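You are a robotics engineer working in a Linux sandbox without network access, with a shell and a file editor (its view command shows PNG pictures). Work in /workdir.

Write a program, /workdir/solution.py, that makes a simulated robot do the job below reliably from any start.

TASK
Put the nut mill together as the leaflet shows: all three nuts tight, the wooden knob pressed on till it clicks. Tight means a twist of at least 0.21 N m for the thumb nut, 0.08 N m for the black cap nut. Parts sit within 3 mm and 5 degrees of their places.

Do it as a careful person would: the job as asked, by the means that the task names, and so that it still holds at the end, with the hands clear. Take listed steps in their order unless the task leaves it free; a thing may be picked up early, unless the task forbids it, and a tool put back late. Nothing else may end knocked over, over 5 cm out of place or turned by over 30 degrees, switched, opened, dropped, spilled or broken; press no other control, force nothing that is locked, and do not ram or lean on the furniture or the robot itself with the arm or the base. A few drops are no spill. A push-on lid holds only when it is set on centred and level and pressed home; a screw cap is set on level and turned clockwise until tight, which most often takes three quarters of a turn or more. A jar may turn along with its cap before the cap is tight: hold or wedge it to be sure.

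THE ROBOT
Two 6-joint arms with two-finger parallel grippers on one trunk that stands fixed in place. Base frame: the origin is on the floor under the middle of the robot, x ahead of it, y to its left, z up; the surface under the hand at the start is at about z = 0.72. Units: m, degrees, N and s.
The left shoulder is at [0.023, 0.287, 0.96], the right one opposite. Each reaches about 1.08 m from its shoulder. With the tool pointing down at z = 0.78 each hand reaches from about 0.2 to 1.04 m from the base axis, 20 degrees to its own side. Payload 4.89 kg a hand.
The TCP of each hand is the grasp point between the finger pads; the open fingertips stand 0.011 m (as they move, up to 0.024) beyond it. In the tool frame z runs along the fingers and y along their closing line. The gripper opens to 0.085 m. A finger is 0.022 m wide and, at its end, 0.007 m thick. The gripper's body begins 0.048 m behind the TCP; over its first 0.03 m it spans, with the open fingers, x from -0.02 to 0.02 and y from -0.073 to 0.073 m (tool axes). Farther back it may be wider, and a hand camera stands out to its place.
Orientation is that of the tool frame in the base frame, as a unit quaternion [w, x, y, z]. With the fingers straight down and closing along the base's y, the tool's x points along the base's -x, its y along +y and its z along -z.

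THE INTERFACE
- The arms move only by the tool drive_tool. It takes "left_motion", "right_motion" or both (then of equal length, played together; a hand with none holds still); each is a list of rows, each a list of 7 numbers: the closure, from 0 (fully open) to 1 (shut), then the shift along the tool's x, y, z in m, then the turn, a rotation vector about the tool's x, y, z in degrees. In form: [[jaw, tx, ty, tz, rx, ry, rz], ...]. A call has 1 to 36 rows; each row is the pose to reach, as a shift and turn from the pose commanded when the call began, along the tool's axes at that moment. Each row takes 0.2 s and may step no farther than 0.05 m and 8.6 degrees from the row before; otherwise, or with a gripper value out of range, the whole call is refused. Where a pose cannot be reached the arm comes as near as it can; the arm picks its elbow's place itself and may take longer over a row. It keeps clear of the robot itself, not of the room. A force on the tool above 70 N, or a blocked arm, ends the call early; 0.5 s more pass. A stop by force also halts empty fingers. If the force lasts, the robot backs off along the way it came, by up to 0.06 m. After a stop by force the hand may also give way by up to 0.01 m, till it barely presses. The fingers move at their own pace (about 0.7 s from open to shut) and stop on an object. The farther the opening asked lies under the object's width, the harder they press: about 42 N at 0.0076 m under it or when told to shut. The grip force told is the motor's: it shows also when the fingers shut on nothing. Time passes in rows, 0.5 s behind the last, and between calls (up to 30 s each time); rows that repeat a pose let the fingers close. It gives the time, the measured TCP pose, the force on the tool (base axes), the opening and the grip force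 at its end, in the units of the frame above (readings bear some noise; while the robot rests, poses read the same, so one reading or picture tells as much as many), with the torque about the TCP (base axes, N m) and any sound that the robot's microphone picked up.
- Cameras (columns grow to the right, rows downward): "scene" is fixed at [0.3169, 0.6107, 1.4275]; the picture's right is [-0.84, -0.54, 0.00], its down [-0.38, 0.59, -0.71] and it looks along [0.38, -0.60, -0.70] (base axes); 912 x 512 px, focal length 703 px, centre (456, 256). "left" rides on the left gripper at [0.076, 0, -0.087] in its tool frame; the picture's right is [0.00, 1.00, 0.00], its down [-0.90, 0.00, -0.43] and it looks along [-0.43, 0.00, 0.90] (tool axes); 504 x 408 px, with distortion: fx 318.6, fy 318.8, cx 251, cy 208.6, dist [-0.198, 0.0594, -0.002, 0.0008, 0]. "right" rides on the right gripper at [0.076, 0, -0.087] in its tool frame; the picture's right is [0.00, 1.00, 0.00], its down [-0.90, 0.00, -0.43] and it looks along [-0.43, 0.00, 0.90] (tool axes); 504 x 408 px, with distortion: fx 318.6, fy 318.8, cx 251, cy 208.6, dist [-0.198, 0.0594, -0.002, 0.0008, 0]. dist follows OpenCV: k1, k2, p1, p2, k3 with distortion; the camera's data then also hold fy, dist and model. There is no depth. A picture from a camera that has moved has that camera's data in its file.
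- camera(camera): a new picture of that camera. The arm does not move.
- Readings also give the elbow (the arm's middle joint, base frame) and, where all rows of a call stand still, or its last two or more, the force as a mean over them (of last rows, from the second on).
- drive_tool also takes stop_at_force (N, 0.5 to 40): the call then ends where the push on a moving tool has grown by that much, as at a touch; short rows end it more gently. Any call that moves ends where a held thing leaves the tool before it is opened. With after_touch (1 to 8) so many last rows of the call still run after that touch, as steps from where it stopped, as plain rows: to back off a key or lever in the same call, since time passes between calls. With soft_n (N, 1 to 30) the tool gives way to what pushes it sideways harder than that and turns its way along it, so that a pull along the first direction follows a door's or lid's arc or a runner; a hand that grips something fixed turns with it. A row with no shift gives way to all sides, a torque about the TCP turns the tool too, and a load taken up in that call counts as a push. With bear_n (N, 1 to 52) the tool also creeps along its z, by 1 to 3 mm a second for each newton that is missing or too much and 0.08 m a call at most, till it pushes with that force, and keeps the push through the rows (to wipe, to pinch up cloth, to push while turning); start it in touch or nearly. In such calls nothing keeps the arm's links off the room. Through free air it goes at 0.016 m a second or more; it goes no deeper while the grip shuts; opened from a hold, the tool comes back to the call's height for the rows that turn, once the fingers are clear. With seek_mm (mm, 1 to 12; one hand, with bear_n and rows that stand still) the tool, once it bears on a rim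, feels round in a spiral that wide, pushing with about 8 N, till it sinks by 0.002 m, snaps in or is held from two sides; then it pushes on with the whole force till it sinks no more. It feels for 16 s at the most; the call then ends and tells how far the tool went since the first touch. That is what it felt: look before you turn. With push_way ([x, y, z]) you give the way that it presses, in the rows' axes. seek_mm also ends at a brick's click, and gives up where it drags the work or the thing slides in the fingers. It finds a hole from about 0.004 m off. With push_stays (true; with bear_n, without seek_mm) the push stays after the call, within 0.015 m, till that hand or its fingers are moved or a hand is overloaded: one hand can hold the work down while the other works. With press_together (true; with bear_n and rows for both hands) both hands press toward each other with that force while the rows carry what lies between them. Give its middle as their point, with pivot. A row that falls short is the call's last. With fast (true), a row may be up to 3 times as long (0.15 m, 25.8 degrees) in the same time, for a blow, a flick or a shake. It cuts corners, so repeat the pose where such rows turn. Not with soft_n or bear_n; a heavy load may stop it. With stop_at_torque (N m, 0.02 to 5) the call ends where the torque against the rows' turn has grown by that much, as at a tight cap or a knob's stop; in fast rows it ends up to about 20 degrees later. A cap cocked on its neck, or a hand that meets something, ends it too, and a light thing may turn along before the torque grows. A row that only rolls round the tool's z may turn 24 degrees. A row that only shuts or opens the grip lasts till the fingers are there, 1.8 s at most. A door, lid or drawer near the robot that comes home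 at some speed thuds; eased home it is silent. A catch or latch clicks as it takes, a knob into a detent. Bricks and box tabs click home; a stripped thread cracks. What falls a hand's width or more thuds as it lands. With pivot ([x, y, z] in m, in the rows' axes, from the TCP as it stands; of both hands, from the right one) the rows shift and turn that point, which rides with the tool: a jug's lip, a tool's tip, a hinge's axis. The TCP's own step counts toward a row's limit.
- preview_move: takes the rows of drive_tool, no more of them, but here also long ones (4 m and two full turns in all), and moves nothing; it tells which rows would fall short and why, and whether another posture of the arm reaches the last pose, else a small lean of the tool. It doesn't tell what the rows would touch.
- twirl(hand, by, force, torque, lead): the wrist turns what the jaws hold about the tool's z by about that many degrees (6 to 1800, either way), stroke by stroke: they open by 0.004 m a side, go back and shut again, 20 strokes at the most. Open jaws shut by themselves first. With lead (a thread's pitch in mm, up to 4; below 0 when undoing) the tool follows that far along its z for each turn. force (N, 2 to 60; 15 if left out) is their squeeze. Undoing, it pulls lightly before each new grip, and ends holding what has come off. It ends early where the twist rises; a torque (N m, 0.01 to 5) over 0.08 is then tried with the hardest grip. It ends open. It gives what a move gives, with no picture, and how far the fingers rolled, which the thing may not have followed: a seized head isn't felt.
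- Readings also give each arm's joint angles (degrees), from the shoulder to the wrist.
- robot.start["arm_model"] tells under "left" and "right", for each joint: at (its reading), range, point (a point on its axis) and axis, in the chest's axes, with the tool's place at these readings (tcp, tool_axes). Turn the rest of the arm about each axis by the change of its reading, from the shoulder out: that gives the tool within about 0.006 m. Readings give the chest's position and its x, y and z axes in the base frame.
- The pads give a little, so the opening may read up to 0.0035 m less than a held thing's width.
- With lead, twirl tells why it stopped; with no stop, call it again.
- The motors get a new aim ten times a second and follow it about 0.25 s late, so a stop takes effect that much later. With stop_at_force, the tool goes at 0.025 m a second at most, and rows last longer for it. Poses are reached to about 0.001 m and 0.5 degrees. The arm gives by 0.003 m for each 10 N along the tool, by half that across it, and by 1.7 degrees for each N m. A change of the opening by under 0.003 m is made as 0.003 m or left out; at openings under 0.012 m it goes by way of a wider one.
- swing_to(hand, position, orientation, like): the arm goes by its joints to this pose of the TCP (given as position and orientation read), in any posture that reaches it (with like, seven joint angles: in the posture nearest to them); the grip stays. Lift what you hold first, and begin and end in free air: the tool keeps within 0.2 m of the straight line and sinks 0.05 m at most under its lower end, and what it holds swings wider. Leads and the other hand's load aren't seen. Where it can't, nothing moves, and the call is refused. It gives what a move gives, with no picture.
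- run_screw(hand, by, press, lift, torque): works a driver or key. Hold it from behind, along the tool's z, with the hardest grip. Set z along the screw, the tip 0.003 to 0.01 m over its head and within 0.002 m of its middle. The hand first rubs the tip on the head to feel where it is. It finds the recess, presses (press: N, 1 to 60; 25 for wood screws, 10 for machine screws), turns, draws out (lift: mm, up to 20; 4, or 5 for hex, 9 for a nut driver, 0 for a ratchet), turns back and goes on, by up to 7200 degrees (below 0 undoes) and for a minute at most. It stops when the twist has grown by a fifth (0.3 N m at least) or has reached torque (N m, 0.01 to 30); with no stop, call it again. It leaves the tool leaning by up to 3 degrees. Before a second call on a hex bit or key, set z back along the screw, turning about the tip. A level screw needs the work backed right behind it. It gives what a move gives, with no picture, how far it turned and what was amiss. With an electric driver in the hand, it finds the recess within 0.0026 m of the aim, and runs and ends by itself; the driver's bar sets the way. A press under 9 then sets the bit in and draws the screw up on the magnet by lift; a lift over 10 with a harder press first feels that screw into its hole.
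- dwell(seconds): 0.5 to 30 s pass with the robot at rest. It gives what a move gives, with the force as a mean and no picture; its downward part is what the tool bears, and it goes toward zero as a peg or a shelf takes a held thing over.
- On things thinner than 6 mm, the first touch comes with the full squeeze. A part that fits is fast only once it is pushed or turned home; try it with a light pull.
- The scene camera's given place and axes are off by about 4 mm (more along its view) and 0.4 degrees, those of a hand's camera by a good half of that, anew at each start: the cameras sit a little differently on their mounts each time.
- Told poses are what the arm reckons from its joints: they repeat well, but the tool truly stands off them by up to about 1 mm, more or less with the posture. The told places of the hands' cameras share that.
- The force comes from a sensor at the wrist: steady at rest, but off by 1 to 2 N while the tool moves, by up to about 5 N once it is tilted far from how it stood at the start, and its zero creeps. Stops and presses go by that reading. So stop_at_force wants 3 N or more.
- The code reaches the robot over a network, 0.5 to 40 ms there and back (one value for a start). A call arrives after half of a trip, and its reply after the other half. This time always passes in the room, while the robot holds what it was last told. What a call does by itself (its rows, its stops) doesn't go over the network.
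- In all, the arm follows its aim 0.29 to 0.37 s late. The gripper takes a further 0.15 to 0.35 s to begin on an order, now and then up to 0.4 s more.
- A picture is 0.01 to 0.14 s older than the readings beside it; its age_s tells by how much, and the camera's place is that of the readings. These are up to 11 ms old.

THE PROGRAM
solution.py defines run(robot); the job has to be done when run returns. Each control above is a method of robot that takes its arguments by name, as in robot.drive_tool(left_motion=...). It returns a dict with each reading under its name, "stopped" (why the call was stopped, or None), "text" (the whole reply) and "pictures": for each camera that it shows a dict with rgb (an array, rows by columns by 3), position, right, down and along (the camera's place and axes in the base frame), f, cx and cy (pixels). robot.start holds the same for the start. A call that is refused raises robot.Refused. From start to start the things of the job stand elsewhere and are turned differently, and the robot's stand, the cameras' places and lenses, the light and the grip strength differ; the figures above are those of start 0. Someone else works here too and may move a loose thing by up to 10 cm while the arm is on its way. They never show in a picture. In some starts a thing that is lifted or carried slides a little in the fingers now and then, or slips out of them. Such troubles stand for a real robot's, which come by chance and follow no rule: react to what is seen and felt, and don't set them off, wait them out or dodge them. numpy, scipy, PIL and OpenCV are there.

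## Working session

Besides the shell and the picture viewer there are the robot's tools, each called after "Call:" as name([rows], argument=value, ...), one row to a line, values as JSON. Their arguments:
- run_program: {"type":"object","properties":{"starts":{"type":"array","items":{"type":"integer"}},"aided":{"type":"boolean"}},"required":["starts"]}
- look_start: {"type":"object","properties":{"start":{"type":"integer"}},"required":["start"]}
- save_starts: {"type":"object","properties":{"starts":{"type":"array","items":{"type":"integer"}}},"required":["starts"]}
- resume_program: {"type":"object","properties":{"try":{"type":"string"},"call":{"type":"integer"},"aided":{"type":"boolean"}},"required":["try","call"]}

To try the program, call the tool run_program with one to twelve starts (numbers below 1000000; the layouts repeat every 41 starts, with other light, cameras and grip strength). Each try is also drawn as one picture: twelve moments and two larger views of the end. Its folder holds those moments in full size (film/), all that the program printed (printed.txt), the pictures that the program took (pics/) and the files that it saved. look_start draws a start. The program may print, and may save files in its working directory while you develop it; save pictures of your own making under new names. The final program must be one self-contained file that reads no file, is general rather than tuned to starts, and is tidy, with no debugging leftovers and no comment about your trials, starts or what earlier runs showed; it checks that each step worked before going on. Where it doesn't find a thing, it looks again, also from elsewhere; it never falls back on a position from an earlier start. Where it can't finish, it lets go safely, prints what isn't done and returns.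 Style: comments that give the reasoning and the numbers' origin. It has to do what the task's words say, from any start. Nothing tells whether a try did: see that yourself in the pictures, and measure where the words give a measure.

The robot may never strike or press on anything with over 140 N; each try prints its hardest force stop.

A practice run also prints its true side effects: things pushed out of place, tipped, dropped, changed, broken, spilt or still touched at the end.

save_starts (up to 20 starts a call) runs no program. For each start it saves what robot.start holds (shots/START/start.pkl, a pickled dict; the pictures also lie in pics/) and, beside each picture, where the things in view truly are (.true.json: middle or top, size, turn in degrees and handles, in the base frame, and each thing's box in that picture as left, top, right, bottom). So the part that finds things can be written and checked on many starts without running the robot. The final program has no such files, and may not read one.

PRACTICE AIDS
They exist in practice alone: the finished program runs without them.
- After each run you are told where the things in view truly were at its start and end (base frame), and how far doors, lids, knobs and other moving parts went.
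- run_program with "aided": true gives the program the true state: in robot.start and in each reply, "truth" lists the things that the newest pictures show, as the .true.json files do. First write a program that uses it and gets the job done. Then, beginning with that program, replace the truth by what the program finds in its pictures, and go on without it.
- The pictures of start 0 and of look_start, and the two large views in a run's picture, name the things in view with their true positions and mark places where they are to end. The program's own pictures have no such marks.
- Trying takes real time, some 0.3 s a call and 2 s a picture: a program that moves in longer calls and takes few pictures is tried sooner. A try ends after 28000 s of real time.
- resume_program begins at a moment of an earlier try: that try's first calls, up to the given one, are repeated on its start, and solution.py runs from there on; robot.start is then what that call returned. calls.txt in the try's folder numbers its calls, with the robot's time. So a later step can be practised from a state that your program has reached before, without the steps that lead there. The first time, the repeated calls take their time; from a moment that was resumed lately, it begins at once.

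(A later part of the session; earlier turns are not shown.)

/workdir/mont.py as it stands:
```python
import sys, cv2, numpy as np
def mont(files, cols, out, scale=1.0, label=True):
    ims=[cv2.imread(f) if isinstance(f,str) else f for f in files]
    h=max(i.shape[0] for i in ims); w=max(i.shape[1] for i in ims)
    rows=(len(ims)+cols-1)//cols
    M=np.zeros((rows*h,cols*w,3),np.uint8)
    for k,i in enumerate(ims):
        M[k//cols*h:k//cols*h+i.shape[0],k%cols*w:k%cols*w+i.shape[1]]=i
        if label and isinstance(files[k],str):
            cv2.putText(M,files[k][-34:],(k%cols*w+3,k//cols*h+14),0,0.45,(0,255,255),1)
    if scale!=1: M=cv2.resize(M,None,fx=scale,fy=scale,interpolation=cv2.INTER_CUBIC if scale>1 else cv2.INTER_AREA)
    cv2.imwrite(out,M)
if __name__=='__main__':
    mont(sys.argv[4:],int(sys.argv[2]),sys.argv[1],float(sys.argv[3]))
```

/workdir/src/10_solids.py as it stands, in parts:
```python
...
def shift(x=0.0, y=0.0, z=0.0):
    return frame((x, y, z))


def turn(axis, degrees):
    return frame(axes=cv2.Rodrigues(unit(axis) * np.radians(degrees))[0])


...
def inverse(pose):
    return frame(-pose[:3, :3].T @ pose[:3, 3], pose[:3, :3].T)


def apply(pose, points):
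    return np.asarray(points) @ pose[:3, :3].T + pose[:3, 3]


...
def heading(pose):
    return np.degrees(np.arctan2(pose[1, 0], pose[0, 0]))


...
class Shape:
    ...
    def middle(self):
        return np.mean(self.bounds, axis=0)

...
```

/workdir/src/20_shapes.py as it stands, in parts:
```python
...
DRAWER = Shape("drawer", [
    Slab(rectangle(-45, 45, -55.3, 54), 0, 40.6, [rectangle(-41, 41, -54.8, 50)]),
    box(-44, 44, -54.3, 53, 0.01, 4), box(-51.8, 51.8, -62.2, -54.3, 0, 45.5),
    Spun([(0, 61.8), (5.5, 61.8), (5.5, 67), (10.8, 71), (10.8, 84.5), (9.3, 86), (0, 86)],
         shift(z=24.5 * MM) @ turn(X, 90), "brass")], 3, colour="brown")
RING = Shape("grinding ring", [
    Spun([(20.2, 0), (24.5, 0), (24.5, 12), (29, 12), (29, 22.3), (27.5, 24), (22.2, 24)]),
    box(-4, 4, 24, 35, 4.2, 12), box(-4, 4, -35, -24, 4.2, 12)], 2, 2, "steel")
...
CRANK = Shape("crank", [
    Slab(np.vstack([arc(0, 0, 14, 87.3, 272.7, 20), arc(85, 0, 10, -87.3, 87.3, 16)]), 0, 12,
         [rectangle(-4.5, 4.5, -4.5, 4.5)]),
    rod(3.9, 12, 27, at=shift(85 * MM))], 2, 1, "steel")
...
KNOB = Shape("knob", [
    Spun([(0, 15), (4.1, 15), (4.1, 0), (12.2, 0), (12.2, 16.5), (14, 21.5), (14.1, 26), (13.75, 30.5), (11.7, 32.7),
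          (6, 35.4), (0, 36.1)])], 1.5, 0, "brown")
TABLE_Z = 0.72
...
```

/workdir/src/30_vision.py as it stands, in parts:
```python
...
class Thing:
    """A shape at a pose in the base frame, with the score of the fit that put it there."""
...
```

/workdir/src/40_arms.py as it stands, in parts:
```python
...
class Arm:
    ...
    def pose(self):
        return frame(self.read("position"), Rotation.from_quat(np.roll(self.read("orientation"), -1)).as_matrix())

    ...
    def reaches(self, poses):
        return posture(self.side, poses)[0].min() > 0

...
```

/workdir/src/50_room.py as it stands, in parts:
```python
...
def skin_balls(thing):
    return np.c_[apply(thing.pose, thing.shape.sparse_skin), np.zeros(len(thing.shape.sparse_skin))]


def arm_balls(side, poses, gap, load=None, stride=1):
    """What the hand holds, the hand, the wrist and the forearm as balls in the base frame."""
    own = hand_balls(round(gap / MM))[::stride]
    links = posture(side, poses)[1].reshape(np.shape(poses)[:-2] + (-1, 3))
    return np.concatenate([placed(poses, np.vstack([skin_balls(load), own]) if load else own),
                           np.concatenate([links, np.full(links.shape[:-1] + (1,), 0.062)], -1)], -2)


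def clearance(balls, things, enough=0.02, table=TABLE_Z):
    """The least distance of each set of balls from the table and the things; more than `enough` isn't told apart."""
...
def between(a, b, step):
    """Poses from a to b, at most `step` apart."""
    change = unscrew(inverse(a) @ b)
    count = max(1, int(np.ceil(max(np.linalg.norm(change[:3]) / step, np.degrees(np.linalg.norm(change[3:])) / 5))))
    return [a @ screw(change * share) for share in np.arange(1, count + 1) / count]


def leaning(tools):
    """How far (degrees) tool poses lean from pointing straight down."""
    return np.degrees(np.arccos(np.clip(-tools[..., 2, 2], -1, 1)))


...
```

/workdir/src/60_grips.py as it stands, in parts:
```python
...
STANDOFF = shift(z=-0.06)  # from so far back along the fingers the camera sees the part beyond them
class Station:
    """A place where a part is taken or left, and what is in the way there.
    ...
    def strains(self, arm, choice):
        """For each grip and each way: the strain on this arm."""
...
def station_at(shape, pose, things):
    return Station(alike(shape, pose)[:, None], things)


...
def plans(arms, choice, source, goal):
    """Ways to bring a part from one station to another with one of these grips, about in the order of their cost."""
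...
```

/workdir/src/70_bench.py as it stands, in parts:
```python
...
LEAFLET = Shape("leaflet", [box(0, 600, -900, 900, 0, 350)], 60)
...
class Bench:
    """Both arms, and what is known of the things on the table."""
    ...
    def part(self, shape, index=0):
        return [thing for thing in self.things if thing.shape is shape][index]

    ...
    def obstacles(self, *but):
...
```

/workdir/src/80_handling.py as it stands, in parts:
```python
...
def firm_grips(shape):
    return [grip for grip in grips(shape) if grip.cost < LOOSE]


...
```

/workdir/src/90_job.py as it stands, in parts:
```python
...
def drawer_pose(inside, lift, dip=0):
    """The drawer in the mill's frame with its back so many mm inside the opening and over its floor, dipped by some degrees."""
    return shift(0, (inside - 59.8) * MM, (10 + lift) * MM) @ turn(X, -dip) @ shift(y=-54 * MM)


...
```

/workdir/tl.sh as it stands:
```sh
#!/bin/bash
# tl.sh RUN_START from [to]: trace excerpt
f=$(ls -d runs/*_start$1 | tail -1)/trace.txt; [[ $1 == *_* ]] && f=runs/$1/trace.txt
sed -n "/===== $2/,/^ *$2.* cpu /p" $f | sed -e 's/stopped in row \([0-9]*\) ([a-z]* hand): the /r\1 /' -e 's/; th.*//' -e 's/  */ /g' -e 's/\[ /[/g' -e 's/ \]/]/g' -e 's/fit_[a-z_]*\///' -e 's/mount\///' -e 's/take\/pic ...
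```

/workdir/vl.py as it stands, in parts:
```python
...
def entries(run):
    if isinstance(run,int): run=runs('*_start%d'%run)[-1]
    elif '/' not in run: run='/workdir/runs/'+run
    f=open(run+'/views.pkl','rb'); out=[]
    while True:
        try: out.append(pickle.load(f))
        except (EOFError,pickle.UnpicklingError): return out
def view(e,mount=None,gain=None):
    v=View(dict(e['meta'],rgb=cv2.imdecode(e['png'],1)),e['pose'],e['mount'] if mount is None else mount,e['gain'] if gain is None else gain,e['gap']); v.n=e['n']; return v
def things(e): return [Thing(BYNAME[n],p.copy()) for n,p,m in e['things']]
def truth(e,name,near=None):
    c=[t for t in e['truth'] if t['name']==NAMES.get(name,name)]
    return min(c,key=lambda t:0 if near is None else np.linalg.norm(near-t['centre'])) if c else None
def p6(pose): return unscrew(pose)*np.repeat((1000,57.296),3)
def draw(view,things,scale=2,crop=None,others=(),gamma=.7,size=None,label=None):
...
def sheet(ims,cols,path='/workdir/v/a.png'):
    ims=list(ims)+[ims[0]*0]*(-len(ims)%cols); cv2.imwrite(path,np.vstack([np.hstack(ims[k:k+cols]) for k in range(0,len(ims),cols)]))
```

```bash
cd /workdir && ./tl.sh 61 "grinding ring" 200 | head -40; ./tl.sh 60 "grinding shaft" | tail -17; ./tl.sh 66 "find" | grep -E "found|fit" | head; ./tl.sh 57 "cap nut" | grep -E "STROKE|TROUBLE|height|STOP|crank"
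```

```text
===== grinding ring
 216.8 l [-376. -117.5 95.2] off [0.8 0.1 0.8] 0.1d F [1.6 0. 0.9] Mz 0.16 gap 85.1 closely 
 220.0 l [-403. -48.5 115.9] off [0.3 -0.5 0.] 0.2d F [0.6 -1.5 1.1] Mz 0.00 gap 85.1 closely 
 settle grinding ring [23, 24] score 0.48 [-421.5 -69.6 20.1] ERR [0.6 0.1 0.3] tilt 0/0
 PLAN grinding ring left cost 0.8/0.4 width 58 lean 0 -> 0 grip [-0. 0. 30.7]
 226.6 l [-421.7 -69.1 99.1] off [0.4 0.3 0.2] 0.3d F [0.7 0.1 0.5] Mz -0.01 gap 70.4 pick/go 
 fit grinding ring pick [25] score 0.47 moved [0.1 0.5 0.] 0.0d ERR [0.6 0.7 0.3] tilt 0/0
 230.1 l [-422.1 -69.4 38.7] off [0.1 0.2 -0.2] 0.3d F [0.4 -0.4 0.8] Mz 0.03 gap 70.4 pick/close_in 
 232.1 l [-422.1 -69.5 38.9] off [-0. 0.2 0.] 0.1d F [0.3 -0.1 0.6] Mz 0.03 gap 57.3 pick/set_jaws 
 fit grinding ring refit_load [26] score 0.41 moved [-0.2 -0.2 0.] 0.0d ERR [0.4 0.4 0.3] tilt 0/0
 fit grinding ring refit_load [26] score 0.45 moved [-1.5 -1.6 -2.7] 0.4d ERR [0.9 0.8 1.2] tilt 0/0
 237.7 l [0.5 -1.2 146.1] off [-1.6 -0.7 -0.6] 0.3d F [0.5 0. -0.8] Mz 0.02 gap 57.3 insert/carry/go 
 fit grinding ring refit_load [27] score 0.41 moved [0.3 -0. 0.5] 0.0d ERR [1.1 -0.1 1.6] tilt 0/0
 fit grinding ring refit_load [27] score 0.41 moved [0.5 0. 0.7] 0.1d ERR [1.2 -0.1 1.8] tilt 0/0
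 fit mill body refit_mill [27] score 0.37 moved [0.4 0.1 0.1] 0.0d ERR [0.8 0.7 0.2] tilt 0/0
 241.1 l [-0.3 -0.6 118.2] off [-0.6 -0. 10.] 0.3d F [0.7 0. 1.2] Mz 0.02 gap 57.3 insert/slide STOP r12 force on the tool 
 246.9 l [-0.4 -1. 117.9] off [-0.4 0.1 -0.3] 1.5d F [0. -0.9 1.2] Mz 0.00 gap 56.0 insert/slide/press STOP stopped in row 3 (left hand): it sank and bears again, or is held from two sides
 248.6 l [-0.4 0.1 143.4] off [0.1 0. 0.2] 0.1d F [0.2 -0.1 -1.8] Mz 0.00 gap 56.0 insert/slide 
 249.9 l [-0.3 -0. 145.9] off [0. -0.1 -0.3] 0.1d F [0.1 -0.2 -1.8] Mz -0.02 gap 56.0 insert/carry/go 
 fit grinding ring refit_load [28] score 0.36 moved [0.5 0.5 -0.8] 0.0d ERR [0.2 0.2 -0.3] tilt 0/0
 fit grinding ring refit_load [28] score 0.42 moved [1.3 0.9 2.1] 0.4d ERR [1. 0.6 0.8] tilt 0/0
 fit mill body refit_mill [28] score 0.37 moved [-0.4 0.1 -0.1] 0.0d ERR [0.3 0.8 0.1] tilt 0/0
 253.4 l [0.6 -0.3 118.3] off [0.2 -0.4 9.2] 0.4d F [0.3 -0.5 1.1] Mz 0.01 gap 56.0 insert/slide STOP r13 force on the tool 
 258.8 l [0.5 -2.3 117.9] off [-2. 0.2 -0.4] 1.4d F [0.9 1.1 0.9] Mz -0.01 gap 56.0 insert/slide/press STOP stopped in row 3 (left hand): it sank and bears again, or is held from two sides
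 260.4 l [0.2 -0.8 141.6] off [-0.2 0.1 0.5] 0.2d F [0.4 0. -1.5] Mz -0.01 gap 56.0 insert/slide 
 261.7 l [0.3 -1. 147.4] off [-0.4 -0. 0.3] 0.3d F [0.4 0.3 -1.4] Mz -0.01 gap 56.0 insert/carry/go 
 fit grinding ring refit_load [29] score 0.39 moved [0.7 0.2 1.1] 0.0d ERR [0.5 0. 1.1] tilt 0/0
 fit grinding ring refit_load [29] score 0.41 moved [2.3 1.9 4.5] 0.8d ERR [0.3 -0.1 0.9] tilt 1/0
 fit mill body refit_mill [29] score 0.34 moved [0. 0. 0.1] 0.0d ERR [0.4 0.8 0.2] tilt 0/0
 265.5 l [0.3 -0.8 117.8] off [0.4 0.1 9.8] 0.5d F [0.8 0. 1.] Mz 0.01 gap 56.0 insert/slide STOP r13 force on the tool 
 270.7 l [0.6 -2. 117.6] off [-1.2 -0.2 -0.2] 1.1d F [0.9 0.6 0.1] Mz 0.00 gap 56.0 insert/slide/press STOP stopped in row 3 (left hand): it sank and bears again, or is held from two sides
 272.3 l [0.6 -2. 142.9] off [-0.7 -0.1 -0.1] 0.3d F [0.4 0.3 -1.5] Mz 0.00 gap 56.0 insert/slide 
TROUBLE the grinding ring doesn't go in insert
 277.4 l [-420.6 -70.8 62.6] off [-0.3 -0.2 -0.4] 0.0d F [0.2 0.3 -0.6] Mz 0.02 gap 56.0 recover/put_down/carry/go 
 280.2 l [-420.8 -70.3 38.] off [0.2 -0.1 3.] 0.0d F [0.9 0. 0.] Mz 0.02 gap 56.0 recover/put_down STOP r10 force on the tool 
 281.4 l [-420.8 -70.3 38.] off [-0. 0. 0.] 0.0d F [0.4 0.5 0.6] Mz 0.02 gap 69.6 recover/put_down/let_go/set_jaws 
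 282.8 l [-420.6 -70.6 98.] off [-0.5 0. 0.] 0.0d F [0.4 0.1 -0.5] Mz 0.00 gap 69.6 recover/put_down/let_go/back_off 
 284.2 l [-420.5 -70.5 158.1] off [-0.2 0.1 0.1] 0.0d F [0.6 0.6 0.2] Mz 0.01 gap 69.6 recover/back_off 
 289.0 l [-528.3 -234.4 280.6] off [0.3 0.1 0.6] 0.1d F [0.8 0.1 0.2] Mz 0.01 gap 69.6 check_mill/look_at/park/go 
 292.0 r [2.1 -73. 293.8] off [-0.6 0.7 -0.1] 0.4d F [-1.7 -0.9 -0.6] Mz -0.01 gap 20.0 check_mill/look_at 
 PLAN grinding shaft left cost 3.3/1.3 width 12 lean 52 -> 45 grip [-17.3 0. 88.8]
 926.8 l [-317.6 -114.4 95.] off [0.1 -0.1 0.3] 0.2d F [-0.5 0.7 -1.8] Mz -0.08 gap 24.0 pick/go 
 927.7 l [-317.5 -114.6 69.7] off [0. -0.2 -0.] 0.2d F [0.1 0.6 -1.7] Mz -0.02 gap 24.0 pick/go 
 fit grinding shaft pick [87] score 0.42 moved [-0.4 0.3 0.] 0.0d ERR [0.4 0.9 -0.7] tilt 97/97
 931.2 l [-354.6 -85. 32.8] off [-0. -0.3 -0.3] 0.2d F [0. 1. -2.1] Mz -0.06 gap 24.0 pick/close_in 
 932.5 l [-354.6 -85. 32.8] off [-0. -0.3 -0.3] 0.2d F [-0.3 0.9 -2.] Mz -0.05 gap 12.2 pick/set_jaws 
 fit grinding shaft refit_load [88] score 0.40 moved [0.2 -0.2 -0.1] 0.3d ERR [0.5 0.7 -0.8] tilt 97/97
 fit grinding shaft refit_load [88] score 0.43 moved [0.2 -0.4 3.] 3.2d ERR [1.3 2. -3.8] tilt 99/97
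 941.0 l [-5.5 -17. 240.5] off [-0.5 1. 1.5] 0.4d F [-0.7 2.3 -2.] Mz -0.22 gap 12.2 insert/carry/go 
 fit grinding shaft refit_load [89] score 0.09 moved [0.5 0.1 -0.6] 1.1d ERR [2.2 0.3 4.9] tilt 1/2
 fit grinding shaft refit_load [89] score 0.25 moved [-0.5 0. -0.2] 0.8d ERR [4.7 -0.6 -1.8] tilt 0/2
 fit mill body refit_mill [89] score 0.38 moved [0.6 0.1 -0.1] 0.0d ERR [1.3 0.3 -0.9] tilt 0/0
 948.7 l [-5.9 -19.8 156.4] off [-0. 0.5 1.3] 0.3d F [-0.5 1.9 -2.8] Mz -0.17 gap 12.2 insert/slide 
 950.0 l [-5.9 -19.8 156.4] off [-0. 0.5 1.3] 0.3d F [-0.7 1.9 -1.1] Mz -0.18 gap 24.0 let_go/set_jaws 
 951.4 l [-17.2 -61. 197.2] off [0.1 -0.1 -0.4] 0.2d F [-0.3 1.9 -1.3] Mz -0.19 gap 24.0 let_go/back_off 
 fit grinding shaft height_above [90] score 0.22 moved [0.1 0.5 -0.6] 0.4d ERR [6.2 -1.1 -0.9] tilt 1/5
 grinding shaft cpu 14 rss 398 mounts 
 found mill body score 0.23 [708.5 56.3 801.3] yaw 87 ERR [-35.5 198.3 -3.7] tilt 9/0
 fit mill body find_mill [1, 2] score 0.03 moved [2. -0.8 0.] 0.2d ERR [-33.6 197.4 -3.7] tilt 9/0
 found parts board score 0.04 [752.1 -340.8 730.8] yaw 90 ERR [-2.9 67.2 2.8] tilt 3/0
 fit mill body refit_mill [9] score 0.11 moved [4.9 -1.2 0.] 1.2d ERR [-28.7 196.2 -3.7] tilt 9/0
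TROUBLE the mill body isn't where it was check_mill/refit_mill
 found mill body score 0.19 [708.2 56.3 801.7] yaw -93 ERR [-35.8 198.3 -3.3] tilt 8/0
 found mill body score 0.40 [744.1 -142.9 806.4] yaw -90 ERR [0.1 -0.9 1.4] tilt 0/0
 fit mill body find_mill [12, 13] score 0.39 moved [2.7 4.2 -1.5] 0.1d ERR [2.8 3.3 -0.1] tilt 0/0
 found mill body score 0.22 [709.6 -308.4 799.5] yaw -90 ERR [-34.4 -166.4 -5.5] tilt 17/0
 fit mill body find_mill [15, 16] score 0.04 moved [-0.4 1.9 0.4] 1.0d ERR [-34.7 -164.5 -5.1] tilt 17/0
 fit cap nut height_above [87] score 0.33 moved [-0.1 -0.4 0.2] 1.9d ERR [-0.7 0.2 -0.4] tilt 2/0
 789.2 r [8.8 -6.1 335.4] off [0.3 0.1 -0.3] 0.3d F [-0.9 0. -0.8] Mz 0.01 gap 41.5 find_crank/look_at 
 791.4 r [8.8 -6.1 335.5] off [0.1 0.1 -0.1] 0.2d F [-0.8 0.1 -0.7] Mz 0.00 gap 85.3 find_crank/look_at/set_jaws 
 fit crank refit_crank [88] score 0.63 moved [0.1 -0. 0.] 0.1d ERR [-0.4 1.2 4.1] tilt 1/6
 802.4 r [422.5 -291.4 277.6] off [0.4 -0.3 -1.9] 0.4d F [-0.7 0.7 0.2] Mz 0.01 gap 85.3 block_crank/park/go 
 808.3 l [-33.7 -126.4 235.5] off [0.7 -0.3 -1.1] 0.5d F [-0.9 1.7 -1.3] Mz -0.12 gap 0.0 block_crank 
 811.4 l [-23.8 -85.9 193.6] off [0.2 0.8 -0.5] 0.2d F [-1.5 1.5 -1.] Mz -0.08 gap 0.0 block_crank/close_in 
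 STROKE to 320 of 320 twist 0.010
 STROKE to 320 of 320 twist 0.010
 STROKE to 320 of 320 twist 0.020
 STROKE to 320 of 320 twist 0.020
 STROKE to 320 of 320 twist 0.010
 STROKE to 320 of 320 twist 0.020
 STROKE to 320 of 320 twist 0.050
 922.6 r [0.1 -0.1 215.3] off [-0.1 -0.1 0.5] 138.7d F [-0.3 0.7 0.1] Mz 0.00 gap 29.9 tighten/stroke/turn_to STOP r3 torque grew by the amount asked
 STROKE to 29 of 320 twist 0.199
 fit cap nut height_above [90] score 0.32 moved [-0.7 -0.1 2.7] 3.2d ERR [1.3 -1.3 2.3] tilt 3/1
TROUBLE the cap nut is stuck on its thread tighten
 953.0 r [-0.3 -8.2 335.9] off [0. -0.7 -0.] 0.2d F [-0.2 0.4 -0.5] Mz 0.00 gap 85.3 find_crank/look_at 
 fit crank refit_crank [92] score 0.67 moved [-0.3 0. 0.] 0.1d ERR [0.9 -0. 3.] tilt 1/3
 963.3 r [422.3 -292.3 279.2] off [-0.7 0.2 0.] 0.2d F [-0.4 0.2 -0.7] Mz 0.00 gap 85.3 block_crank/park/go 
 970.0 l [-120.1 -77.9 220.5] off [0.6 0.1 -1.2] 0.1d F [-2.2 1.8 1.4] Mz 0.08 gap 0.0 block_crank 
 973.2 l [-78.5 -49.8 189.3] off [0.9 1.1 -0.5] 0.1d F [-1.8 1.8 1.3] Mz 0.05 gap 0.0 block_crank/close_in 
 987.1 r [0.6 -0.1 215.8] off [-0.1 -0.6 0.9] 101.0d F [-1.3 -0.9 -0.5] Mz 0.04 gap 28.7 tighten/stroke/turn_to STOP r3 torque grew by the amount asked
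 STROKE to 51 of 320 twist 0.167
 fit cap nut height_above [94] score 0.38 moved [-0.9 -0. 2.7] 3.9d ERR [1.1 -1.1 2.6] tilt 4/1
TROUBLE the cap nut is stuck on its thread tighten
1013.1 r [-0.9 -9.1 335.9] off [-0.9 -0.2 -0.1] 0.3d F [-0.5 -0.2 -1.1] Mz -0.02 gap 85.3 find_crank/look_at 
 fit crank refit_crank [96] score 0.52 moved [-0.1 0.2 -0.] 0.1d ERR [1. -1.3 3.3] tilt 2/3
1021.0 r [421.8 -292.7 278.8] off [-0.9 0.6 -0.2] 0.2d F [-0.6 -0.4 -0.5] Mz 0.01 gap 85.3 block_crank/park/go 
1025.7 l [12.2 -130.7 236.2] off [0.2 0.5 -0.4] 0.3d F [-1. 0.7 -1.9] Mz -0.03 gap 0.0 block_crank 
1028.9 l [8.9 -88.2 193.9] off [0.5 -0.2 -0.2] 0.3d F [-1.2 0.7 -1.2] Mz -0.01 gap 0.0 block_crank/close_in 
1046.5 r [0.1 0.7 215.] off [0.7 -0. 0.8] 10.2d F [-1. 1.8 0.1] Mz 0.00 gap 29.3 tighten/stroke/turn_to STOP r1 torque grew by the amount asked
 STROKE to 319 of 320 twist 0.240
 fit cap nut height_above [98] score 0.37 moved [-0.4 -0.4 2.3] 2.8d ERR [1.6 1.5 2.3] tilt 3/1
```

```bash
cd /workdir && cat > t31.py <<'E'
from vl import *
E=entries(61); ims=[]
for n in (23,24,25,27):
    e=E[n]; v=view(e); T=things(E[max(n,25)]); ring=[t for t in T if t.shape is RING][0]
    if e['load']: ring=Thing(RING,v.tool@e['load'][1])
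    print(heading(ring.pose),truth(e,'grinding ring')['yaw'])
    ims.append(draw(v,[ring],3,crop=220,size=480))
sheet(ims,2)
E
python t31.py
```

```text
105.92433374803295 162.0
105.92433374803295 162.0
105.92433374803295 162.0
-92.23905500628496 144.0
```

View /workdir/v/a.png

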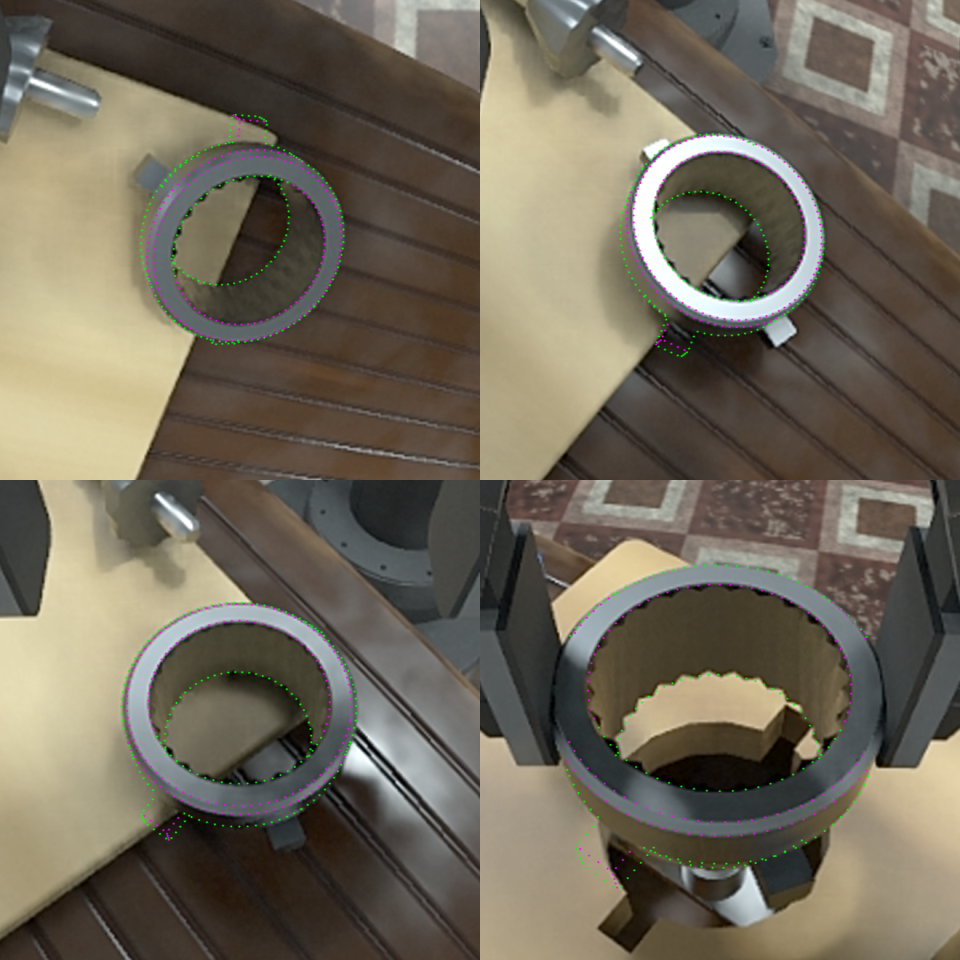

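```bash
cd /workdir && cat >> vl.py <<'E'
class _R:
    start={s+k:v for s in('left','right') for k,v in dict(_position=(0.42,.45 if s=='left' else -.45,1.0),_orientation=(0,0,1,0),_finger_gap=.0854).items()}
def bench_at(e):
    b=Bench(_R); b.things=things(e); b.mill=b.things[0]; b.mounted=[t for t,x in zip(b.things,e['things']) if x[2]]
    b.leaflet=[Thing(LEAFLET, shift(b.mill.middle[0] + 0.28, b.mill.middle[1], TABLE_Z))]
    return b
def why(b,part,plan):
    arm, grip, things = plan.arm, plan.grip, b.obstacles(part)
    take, leave = plan.start @ grip.pose, plan.way @ grip.pose
    straight = between(take, take @ STANDOFF, 0.01) + between(leave[-1], leave[-1] @ STANDOFF, 0.01)
    straight += [pose for a, c in zip(leave, leave[1:]) for pose in between(a, c, 0.01)]
    above = leave[0] if len(leave) > 1 else shift(z=0.025) @ leave[0]
    L=Thing(part.shape, inverse(grip.pose))
    return dict(reach=arm.reaches(straight),clear='%.1f'%(1000*clearance(arm_balls(arm.side, np.array(straight), grip.opening), things).min()),carry=bool(b.way(arm, take, above, grip.width,L , things)),
       ends=1000*clearance(arm_balls(arm.side,np.array([take,above]),grip.width,L),things),come=bool(b.way(arm, arm.aim, take @ STANDOFF, grip.opening, None, things + [part])))
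E
cat > t32.py <<'E'
from vl import *
def show(b,part,ways,n=6):
    th=b.obstacles(part); source,goal=station_at(part.shape,part.pose,th),Station(ways,th); t=time.time()
    ch=firm_grips(part.shape)
    for arm in b.arms: print(arm.side,'source ok',sum(np.isfinite(c.min()) for c in source.strains(arm,ch)),'goal ok',sum(np.isfinite(c.min()) for c in goal.strains(arm,ch)),'of',len(ch))
    for plan in itertools.islice(plans(b.arms,ch,source,goal),n):
        t=time.time(); print(plan.arm.side,'%.1f'%plan.cost,plan.grip.pose[:3,3]*1000,'lean %.0f %.0f'%(leaning(plan.start@plan.grip.pose),leaning(plan.way[-1]@plan.grip.pose)),why(b,part,plan),'%.1fs'%(time.time()-t))
E=entries(60); b=bench_at(E[23]); print(p6(b.mill.pose))
way = np.array([drawer_pose(-10, 20, 4), drawer_pose(-10, 1.8, 4), drawer_pose(16, 1.8, 4), drawer_pose(36, 2.2), drawer_pose(64, 1.5)])
show(b,b.part(DRAWER),(b.mill.pose@way)[None])
for t in b.things: print(t.shape.name, apply(inverse(b.mill.pose),t.middle)*1000, '%.1f'%(1000*clearance(skin_balls(Thing(DRAWER,b.mill.pose@way[0])),[t],table=-9)))
E=entries(57)
for n in(106,110):
  b=bench_at(E[n]); k=b.part(KNOB); cr=b.part(CRANK); print(p6(inverse(b.mill.pose)@cr.pose),k.middle,k.axis)
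  ends=np.array([shift(.085,0,.051),shift(.085,0,.020)]); show(b,k,np.array([cr.pose@ends@turn(Z,15*j) for j in range(24)]))
E
python t32.py
```

```text
[728.5 -88.1 719.5   0.1  -0.3 -89.1]
right source ok 644 goal ok 156 of 2234
left source ok 2013 goal ok 168 of 2234
left 1.5 [-22.  -58.2  59.5] lean 0 0 {'reach': np.True_, 'clear': '2.4', 'carry': False, 'ends': array([0.7, 7.6]), 'come': True} 2.1s
left 1.5 [ 22.  -58.2  59.5] lean 0 0 {'reach': np.True_, 'clear': '2.4', 'carry': False, 'ends': array([0.7, 7.6]), 'come': True} 1.6s
left 1.6 [ 22.  -58.2  59.5] lean 0 0 {'reach': np.True_, 'clear': '2.4', 'carry': False, 'ends': array([0.7, 7.6]), 'come': True} 1.9s
left 1.6 [-22.  -58.2  59.5] lean 0 0 {'reach': np.True_, 'clear': '2.4', 'carry': False, 'ends': array([0.7, 7.6]), 'come': True} 1.9s
left 1.3 [  0.  -58.2  61.5] lean 0 0 {'reach': np.True_, 'clear': '4.4', 'carry': False, 'ends': array([0.7, 7.6]), 'come': True} 1.6s
left 1.3 [  6.  -58.2  61.5] lean 0 0 {'reach': np.True_, 'clear': '4.4', 'carry': False, 'ends': array([0.7, 7.6]), 'come': True} 1.6s
mill body [ 0.   0.  84.4] 7.6
parts board [266.9  -0.9   7.7] 20.0
bridge [312.6  71.1  19.2] 20.0
crank [270.4 -25.5  25.5] 20.0
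bush [162.5  45.2  17.3] 20.0
collar [185.6  -5.7  13.9] 20.0
thumb nut [381.8   4.3  14.1] 20.0
thumb nut [226.  -90.1  15.2] 20.0
cap nut [333.1 -83.3  18.3] 20.0
knob [204.2  92.6  21.4] 20.0
hopper board [-306.1   13.6   11.2] 20.0
hopper [-430.1  121.8   32.9] 20.0
drawer [-304.9   35.    31.1] 20.0
grinding ring [-228.3  -55.3   20.4] 20.0
grinding shaft [-370.8  -71.8   18.5] 20.0
[  1.3  -0.4 168.   -0.3  -3.7   0.6] [ 0.6 -0.5  0.7] [ 0.7 -0.7 -0.3]
right source ok 1103 goal ok 282 of 2082
left source ok 0 goal ok 282 of 2082
[  1.3  -0.4 168.   -0.3  -3.7   0.6] [ 0.6 -0.2  0.7] [ 0.6 -0.8  0.1]
right source ok 1524 goal ok 282 of 2082
left source ok 1365 goal ok 282 of 2082
right 2.3 [-15.5   0.   34.9] lean 24 62 {'reach': np.True_, 'clear': '10.2', 'carry': False, 'ends': array([ 0.3, 12. ]), 'come': True} 2.1s
right 2.4 [15.5  0.  34.9] lean 24 62 {'reach': np.True_, 'clear': '10.2', 'carry': False, 'ends': array([ 0.3, 12. ]), 'come': True} 3.4s
right 2.4 [-12.6   0.   38.6] lean 39 51 {'reach': np.True_, 'clear': '11.6', 'carry': False, 'ends': array([ 0.3, 12. ]), 'come': True} 2.1s
right 2.4 [-16.9   0.   34.4] lean 39 51 {'reach': np.True_, 'clear': '9.6', 'carry': False, 'ends': array([ 0.3, 12. ]), 'come': True} 1.6s
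right 2.4 [-12.6   0.   35.9] lean 54 43 {'reach': np.True_, 'clear': '4.8', 'carry': False, 'ends': array([ 0.3, 12.6]), 'come': True} 1.7s
right 2.4 [-14.1   0.   38.5] lean 54 43 {'reach': np.True_, 'clear': '5.3', 'carry': False, 'ends': array([ 0.3, 12.6]), 'come': True} 2.3s
```

```bash
cd /workdir && wc -l src/*.py && cat build.sh && cat dev/trace.py
```

```text
   358 src/10_solids.py
    83 src/20_shapes.py
   255 src/30_vision.py
   244 src/35_search.py
   131 src/40_arms.py
   128 src/50_room.py
   156 src/60_grips.py
   212 src/70_bench.py
   298 src/80_handling.py
   351 src/90_job.py
  2216 total
#!/bin/bash
cd /workdir; cat src/[0-9]*.py "$@" > solution.py; python -m py_compile solution.py


# ======== development logging
import pickle, sys, time, traceback, resource
np.set_printoptions(precision=1, suppress=True, linewidth=200)
_T = open('trace.txt', 'w'); _V = open('views.pkl', 'wb'); _S = dict(n=0, bench=None, truth={}, t=0)
def _where():
    skip = ('drive', 'move', '<lambda>', 'persist', 'run', '<genexpr>', '<listcomp>', 'try_to_go', '<module>')
    return '/'.join(f.name for f in traceback.extract_stack() if f.filename.endswith('solution.py') and f.name not in skip and f.name[0] != '_')
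def _log(*a): print(*a, file=_T, flush=True)
def _rel(pose):
    b = _S['bench']; return inverse(b.mill.pose) @ pose if b and b.mill else pose
def _p6(pose): return unscrew(pose) * np.repeat((1000, 57.296), 3)
_take = Arm.take_reply
def _take2(self, reply, trust):
    aim = self.aim; r = _take(self, reply, trust); _S['t'] = reply['t']
    extra = {k[:50]: str(v)[:160] for k, v in reply.items() if not (k.startswith(('left_', 'right_', 'chest', 'stop')) or k in ('text', 'pictures', 'truth', 't') or 'joints allow' in k)}
    _log('%6.1f' % reply['t'], self.side[0], _rel(self.pose)[:3, 3] * 1000, 'off', (self.pose - aim)[:3, 3] * 1000, '%.1fd' % apart(aim, self.pose)[1], 'F', self.force,
         'Mz %.2f' % self.read('moment')[2], 'gap %.1f' % (self.gap * 1000), _where(), ('STOP ' + r[:110]) if r else '', extra or '')
    return r
Arm.take_reply = _take2
def _look(self):
    r = self.robot.camera(camera=self.side); pic = r['pictures'][self.side]
    v = View(pic, self.pose, self.mount, self.gain, self.gap); v.n = _S['n']; _S['n'] += 1; b = _S['bench']
    v.truth = r.get('truth') or []
    meta = {k: x for k, x in pic.items() if k != 'rgb'}
    pickle.dump(dict(n=v.n, t=_S['t'], where=_where(), side=self.side, png=cv2.imencode('.png', v.rgb)[1], meta=meta, pose=self.pose, mount=self.mount.copy(), gain=self.gain.copy(), gap=self.gap,
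                     truth=v.truth, things=[(t.shape.name, t.pose, t in b.mounted) for t in b.things], load=self.load and (self.load.shape.name, self.load.pose)), _V); _V.flush()
    _log('       view', v.n, _where())
    return v
Arm.look = _look
_NAMES = {'bush': 'white bush', 'collar': 'blue collar', 'cap nut': 'black cap nut', 'crank': 'mill crank', 'hopper': 'red hopper', 'drawer': 'catch drawer', 'bridge': 'black bridge', 'knob': 'wooden knob', 'parts board': 'mill parts board'}
def _err(shape, pose, views):
    c = [t for v in views[-1:] for t in getattr(v, 'truth', []) if t['name'] == _NAMES.get(shape.name, shape.name)]
    if not c: return ''
    m = apply(pose, shape.middle); t = min(c, key=lambda t: np.linalg.norm(m - t['centre']))
    return 'ERR %s tilt %.0f/%s' % ((m - t['centre']) * 1000, angle_between(pose[:3, 2], Z), t.get('tilt'))
_fit = fit
def fit(shape, pose, views, slack, others=(), widths=FINE, at=None):
    out, score = _fit(shape, pose, views, slack, others, widths, at); w = _where()
    if not w.endswith(('judged/fit', 'face/fit', 'find_crank/fit')):
        _log('         fit', shape.name, w.split('/')[-2], [v.n for v in views], 'score %.2f' % score, 'moved', (apply(out, shape.middle) - apply(pose, shape.middle)) * 1000, '%.1fd' % apart(pose, out)[1], _err(shape, out, views))
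    return out, score
_settle = settle
def settle(shape, poses, views, known):
    t = _settle(shape, poses, views, known)
    if 'look_closely' in _where(): _log('         settle', shape.name, [v.n for v in views], 'score %.2f' % t.score, _rel(frame(t.middle))[:3, 3] * 1000, _err(shape, t.pose, views))
    return t
_find = Search.find
def _find2(self, shape, *a, **k):
    t = _find(self, shape, *a, **k); _log('         found', shape.name, 'score %.2f' % t.score, t.middle * 1000, 'yaw %.0f' % heading(t.pose), next((e for e in (_err(shape, t.pose, [v]) for v in self.views) if e), '')); return t
Search.find = _find2
_pick = pick
def pick(bench, part, plan):
    g = plan.grip; _log('       PLAN', part.shape.name, plan.arm.side, 'cost %.1f/%.1f' % (plan.cost, g.cost), 'width %.0f' % (g.width * 1000), 'lean %.0f -> %.0f' % (leaning(plan.start @ g.pose), leaning(plan.way[-1] @ g.pose)), 'grip', _p6(g.pose)[:3])
    return _pick(bench, part, plan)
_stroke = Spanner.stroke
def _stroke2(self, torque):
    r = _stroke(self, torque); _log('       STROKE to %.0f of %d twist %.3f' % (self.angle, self.twirl.span, r)); return r
Spanner.stroke = _stroke2
_trouble = Trouble.__init__
def _trouble2(self, *a): _log('TROUBLE', a[0], _where()); Exception.__init__(self, *a)
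Trouble.__init__ = _trouble2
_persist = persist
def persist(bench, name, step, tries=3):
    _S['bench'] = bench; _log('=====', name); c = time.process_time()
    try: ok = _persist(bench, name, step, tries)
    except Exception:
        _log(traceback.format_exc()); print(traceback.format_exc()[-600:]); ok = False
    if not ok and name in ('drawer', 'hopper', 'first thumb nut', 'second thumb nut', 'crank turned for the knob'):
        print('SKIPPED', name); ok = True
        with contextlib.suppress(Trouble): recover(bench)
    _log('      ', name, 'cpu %.0f' % (time.process_time() - c), 'rss', resource.getrusage(0).ru_maxrss // 1000, 'mounts', [_p6(inverse(NOMINAL_MOUNT) @ a.mount) for a in bench.arms] if name[:4] == 'find' else '')
    return ok
```

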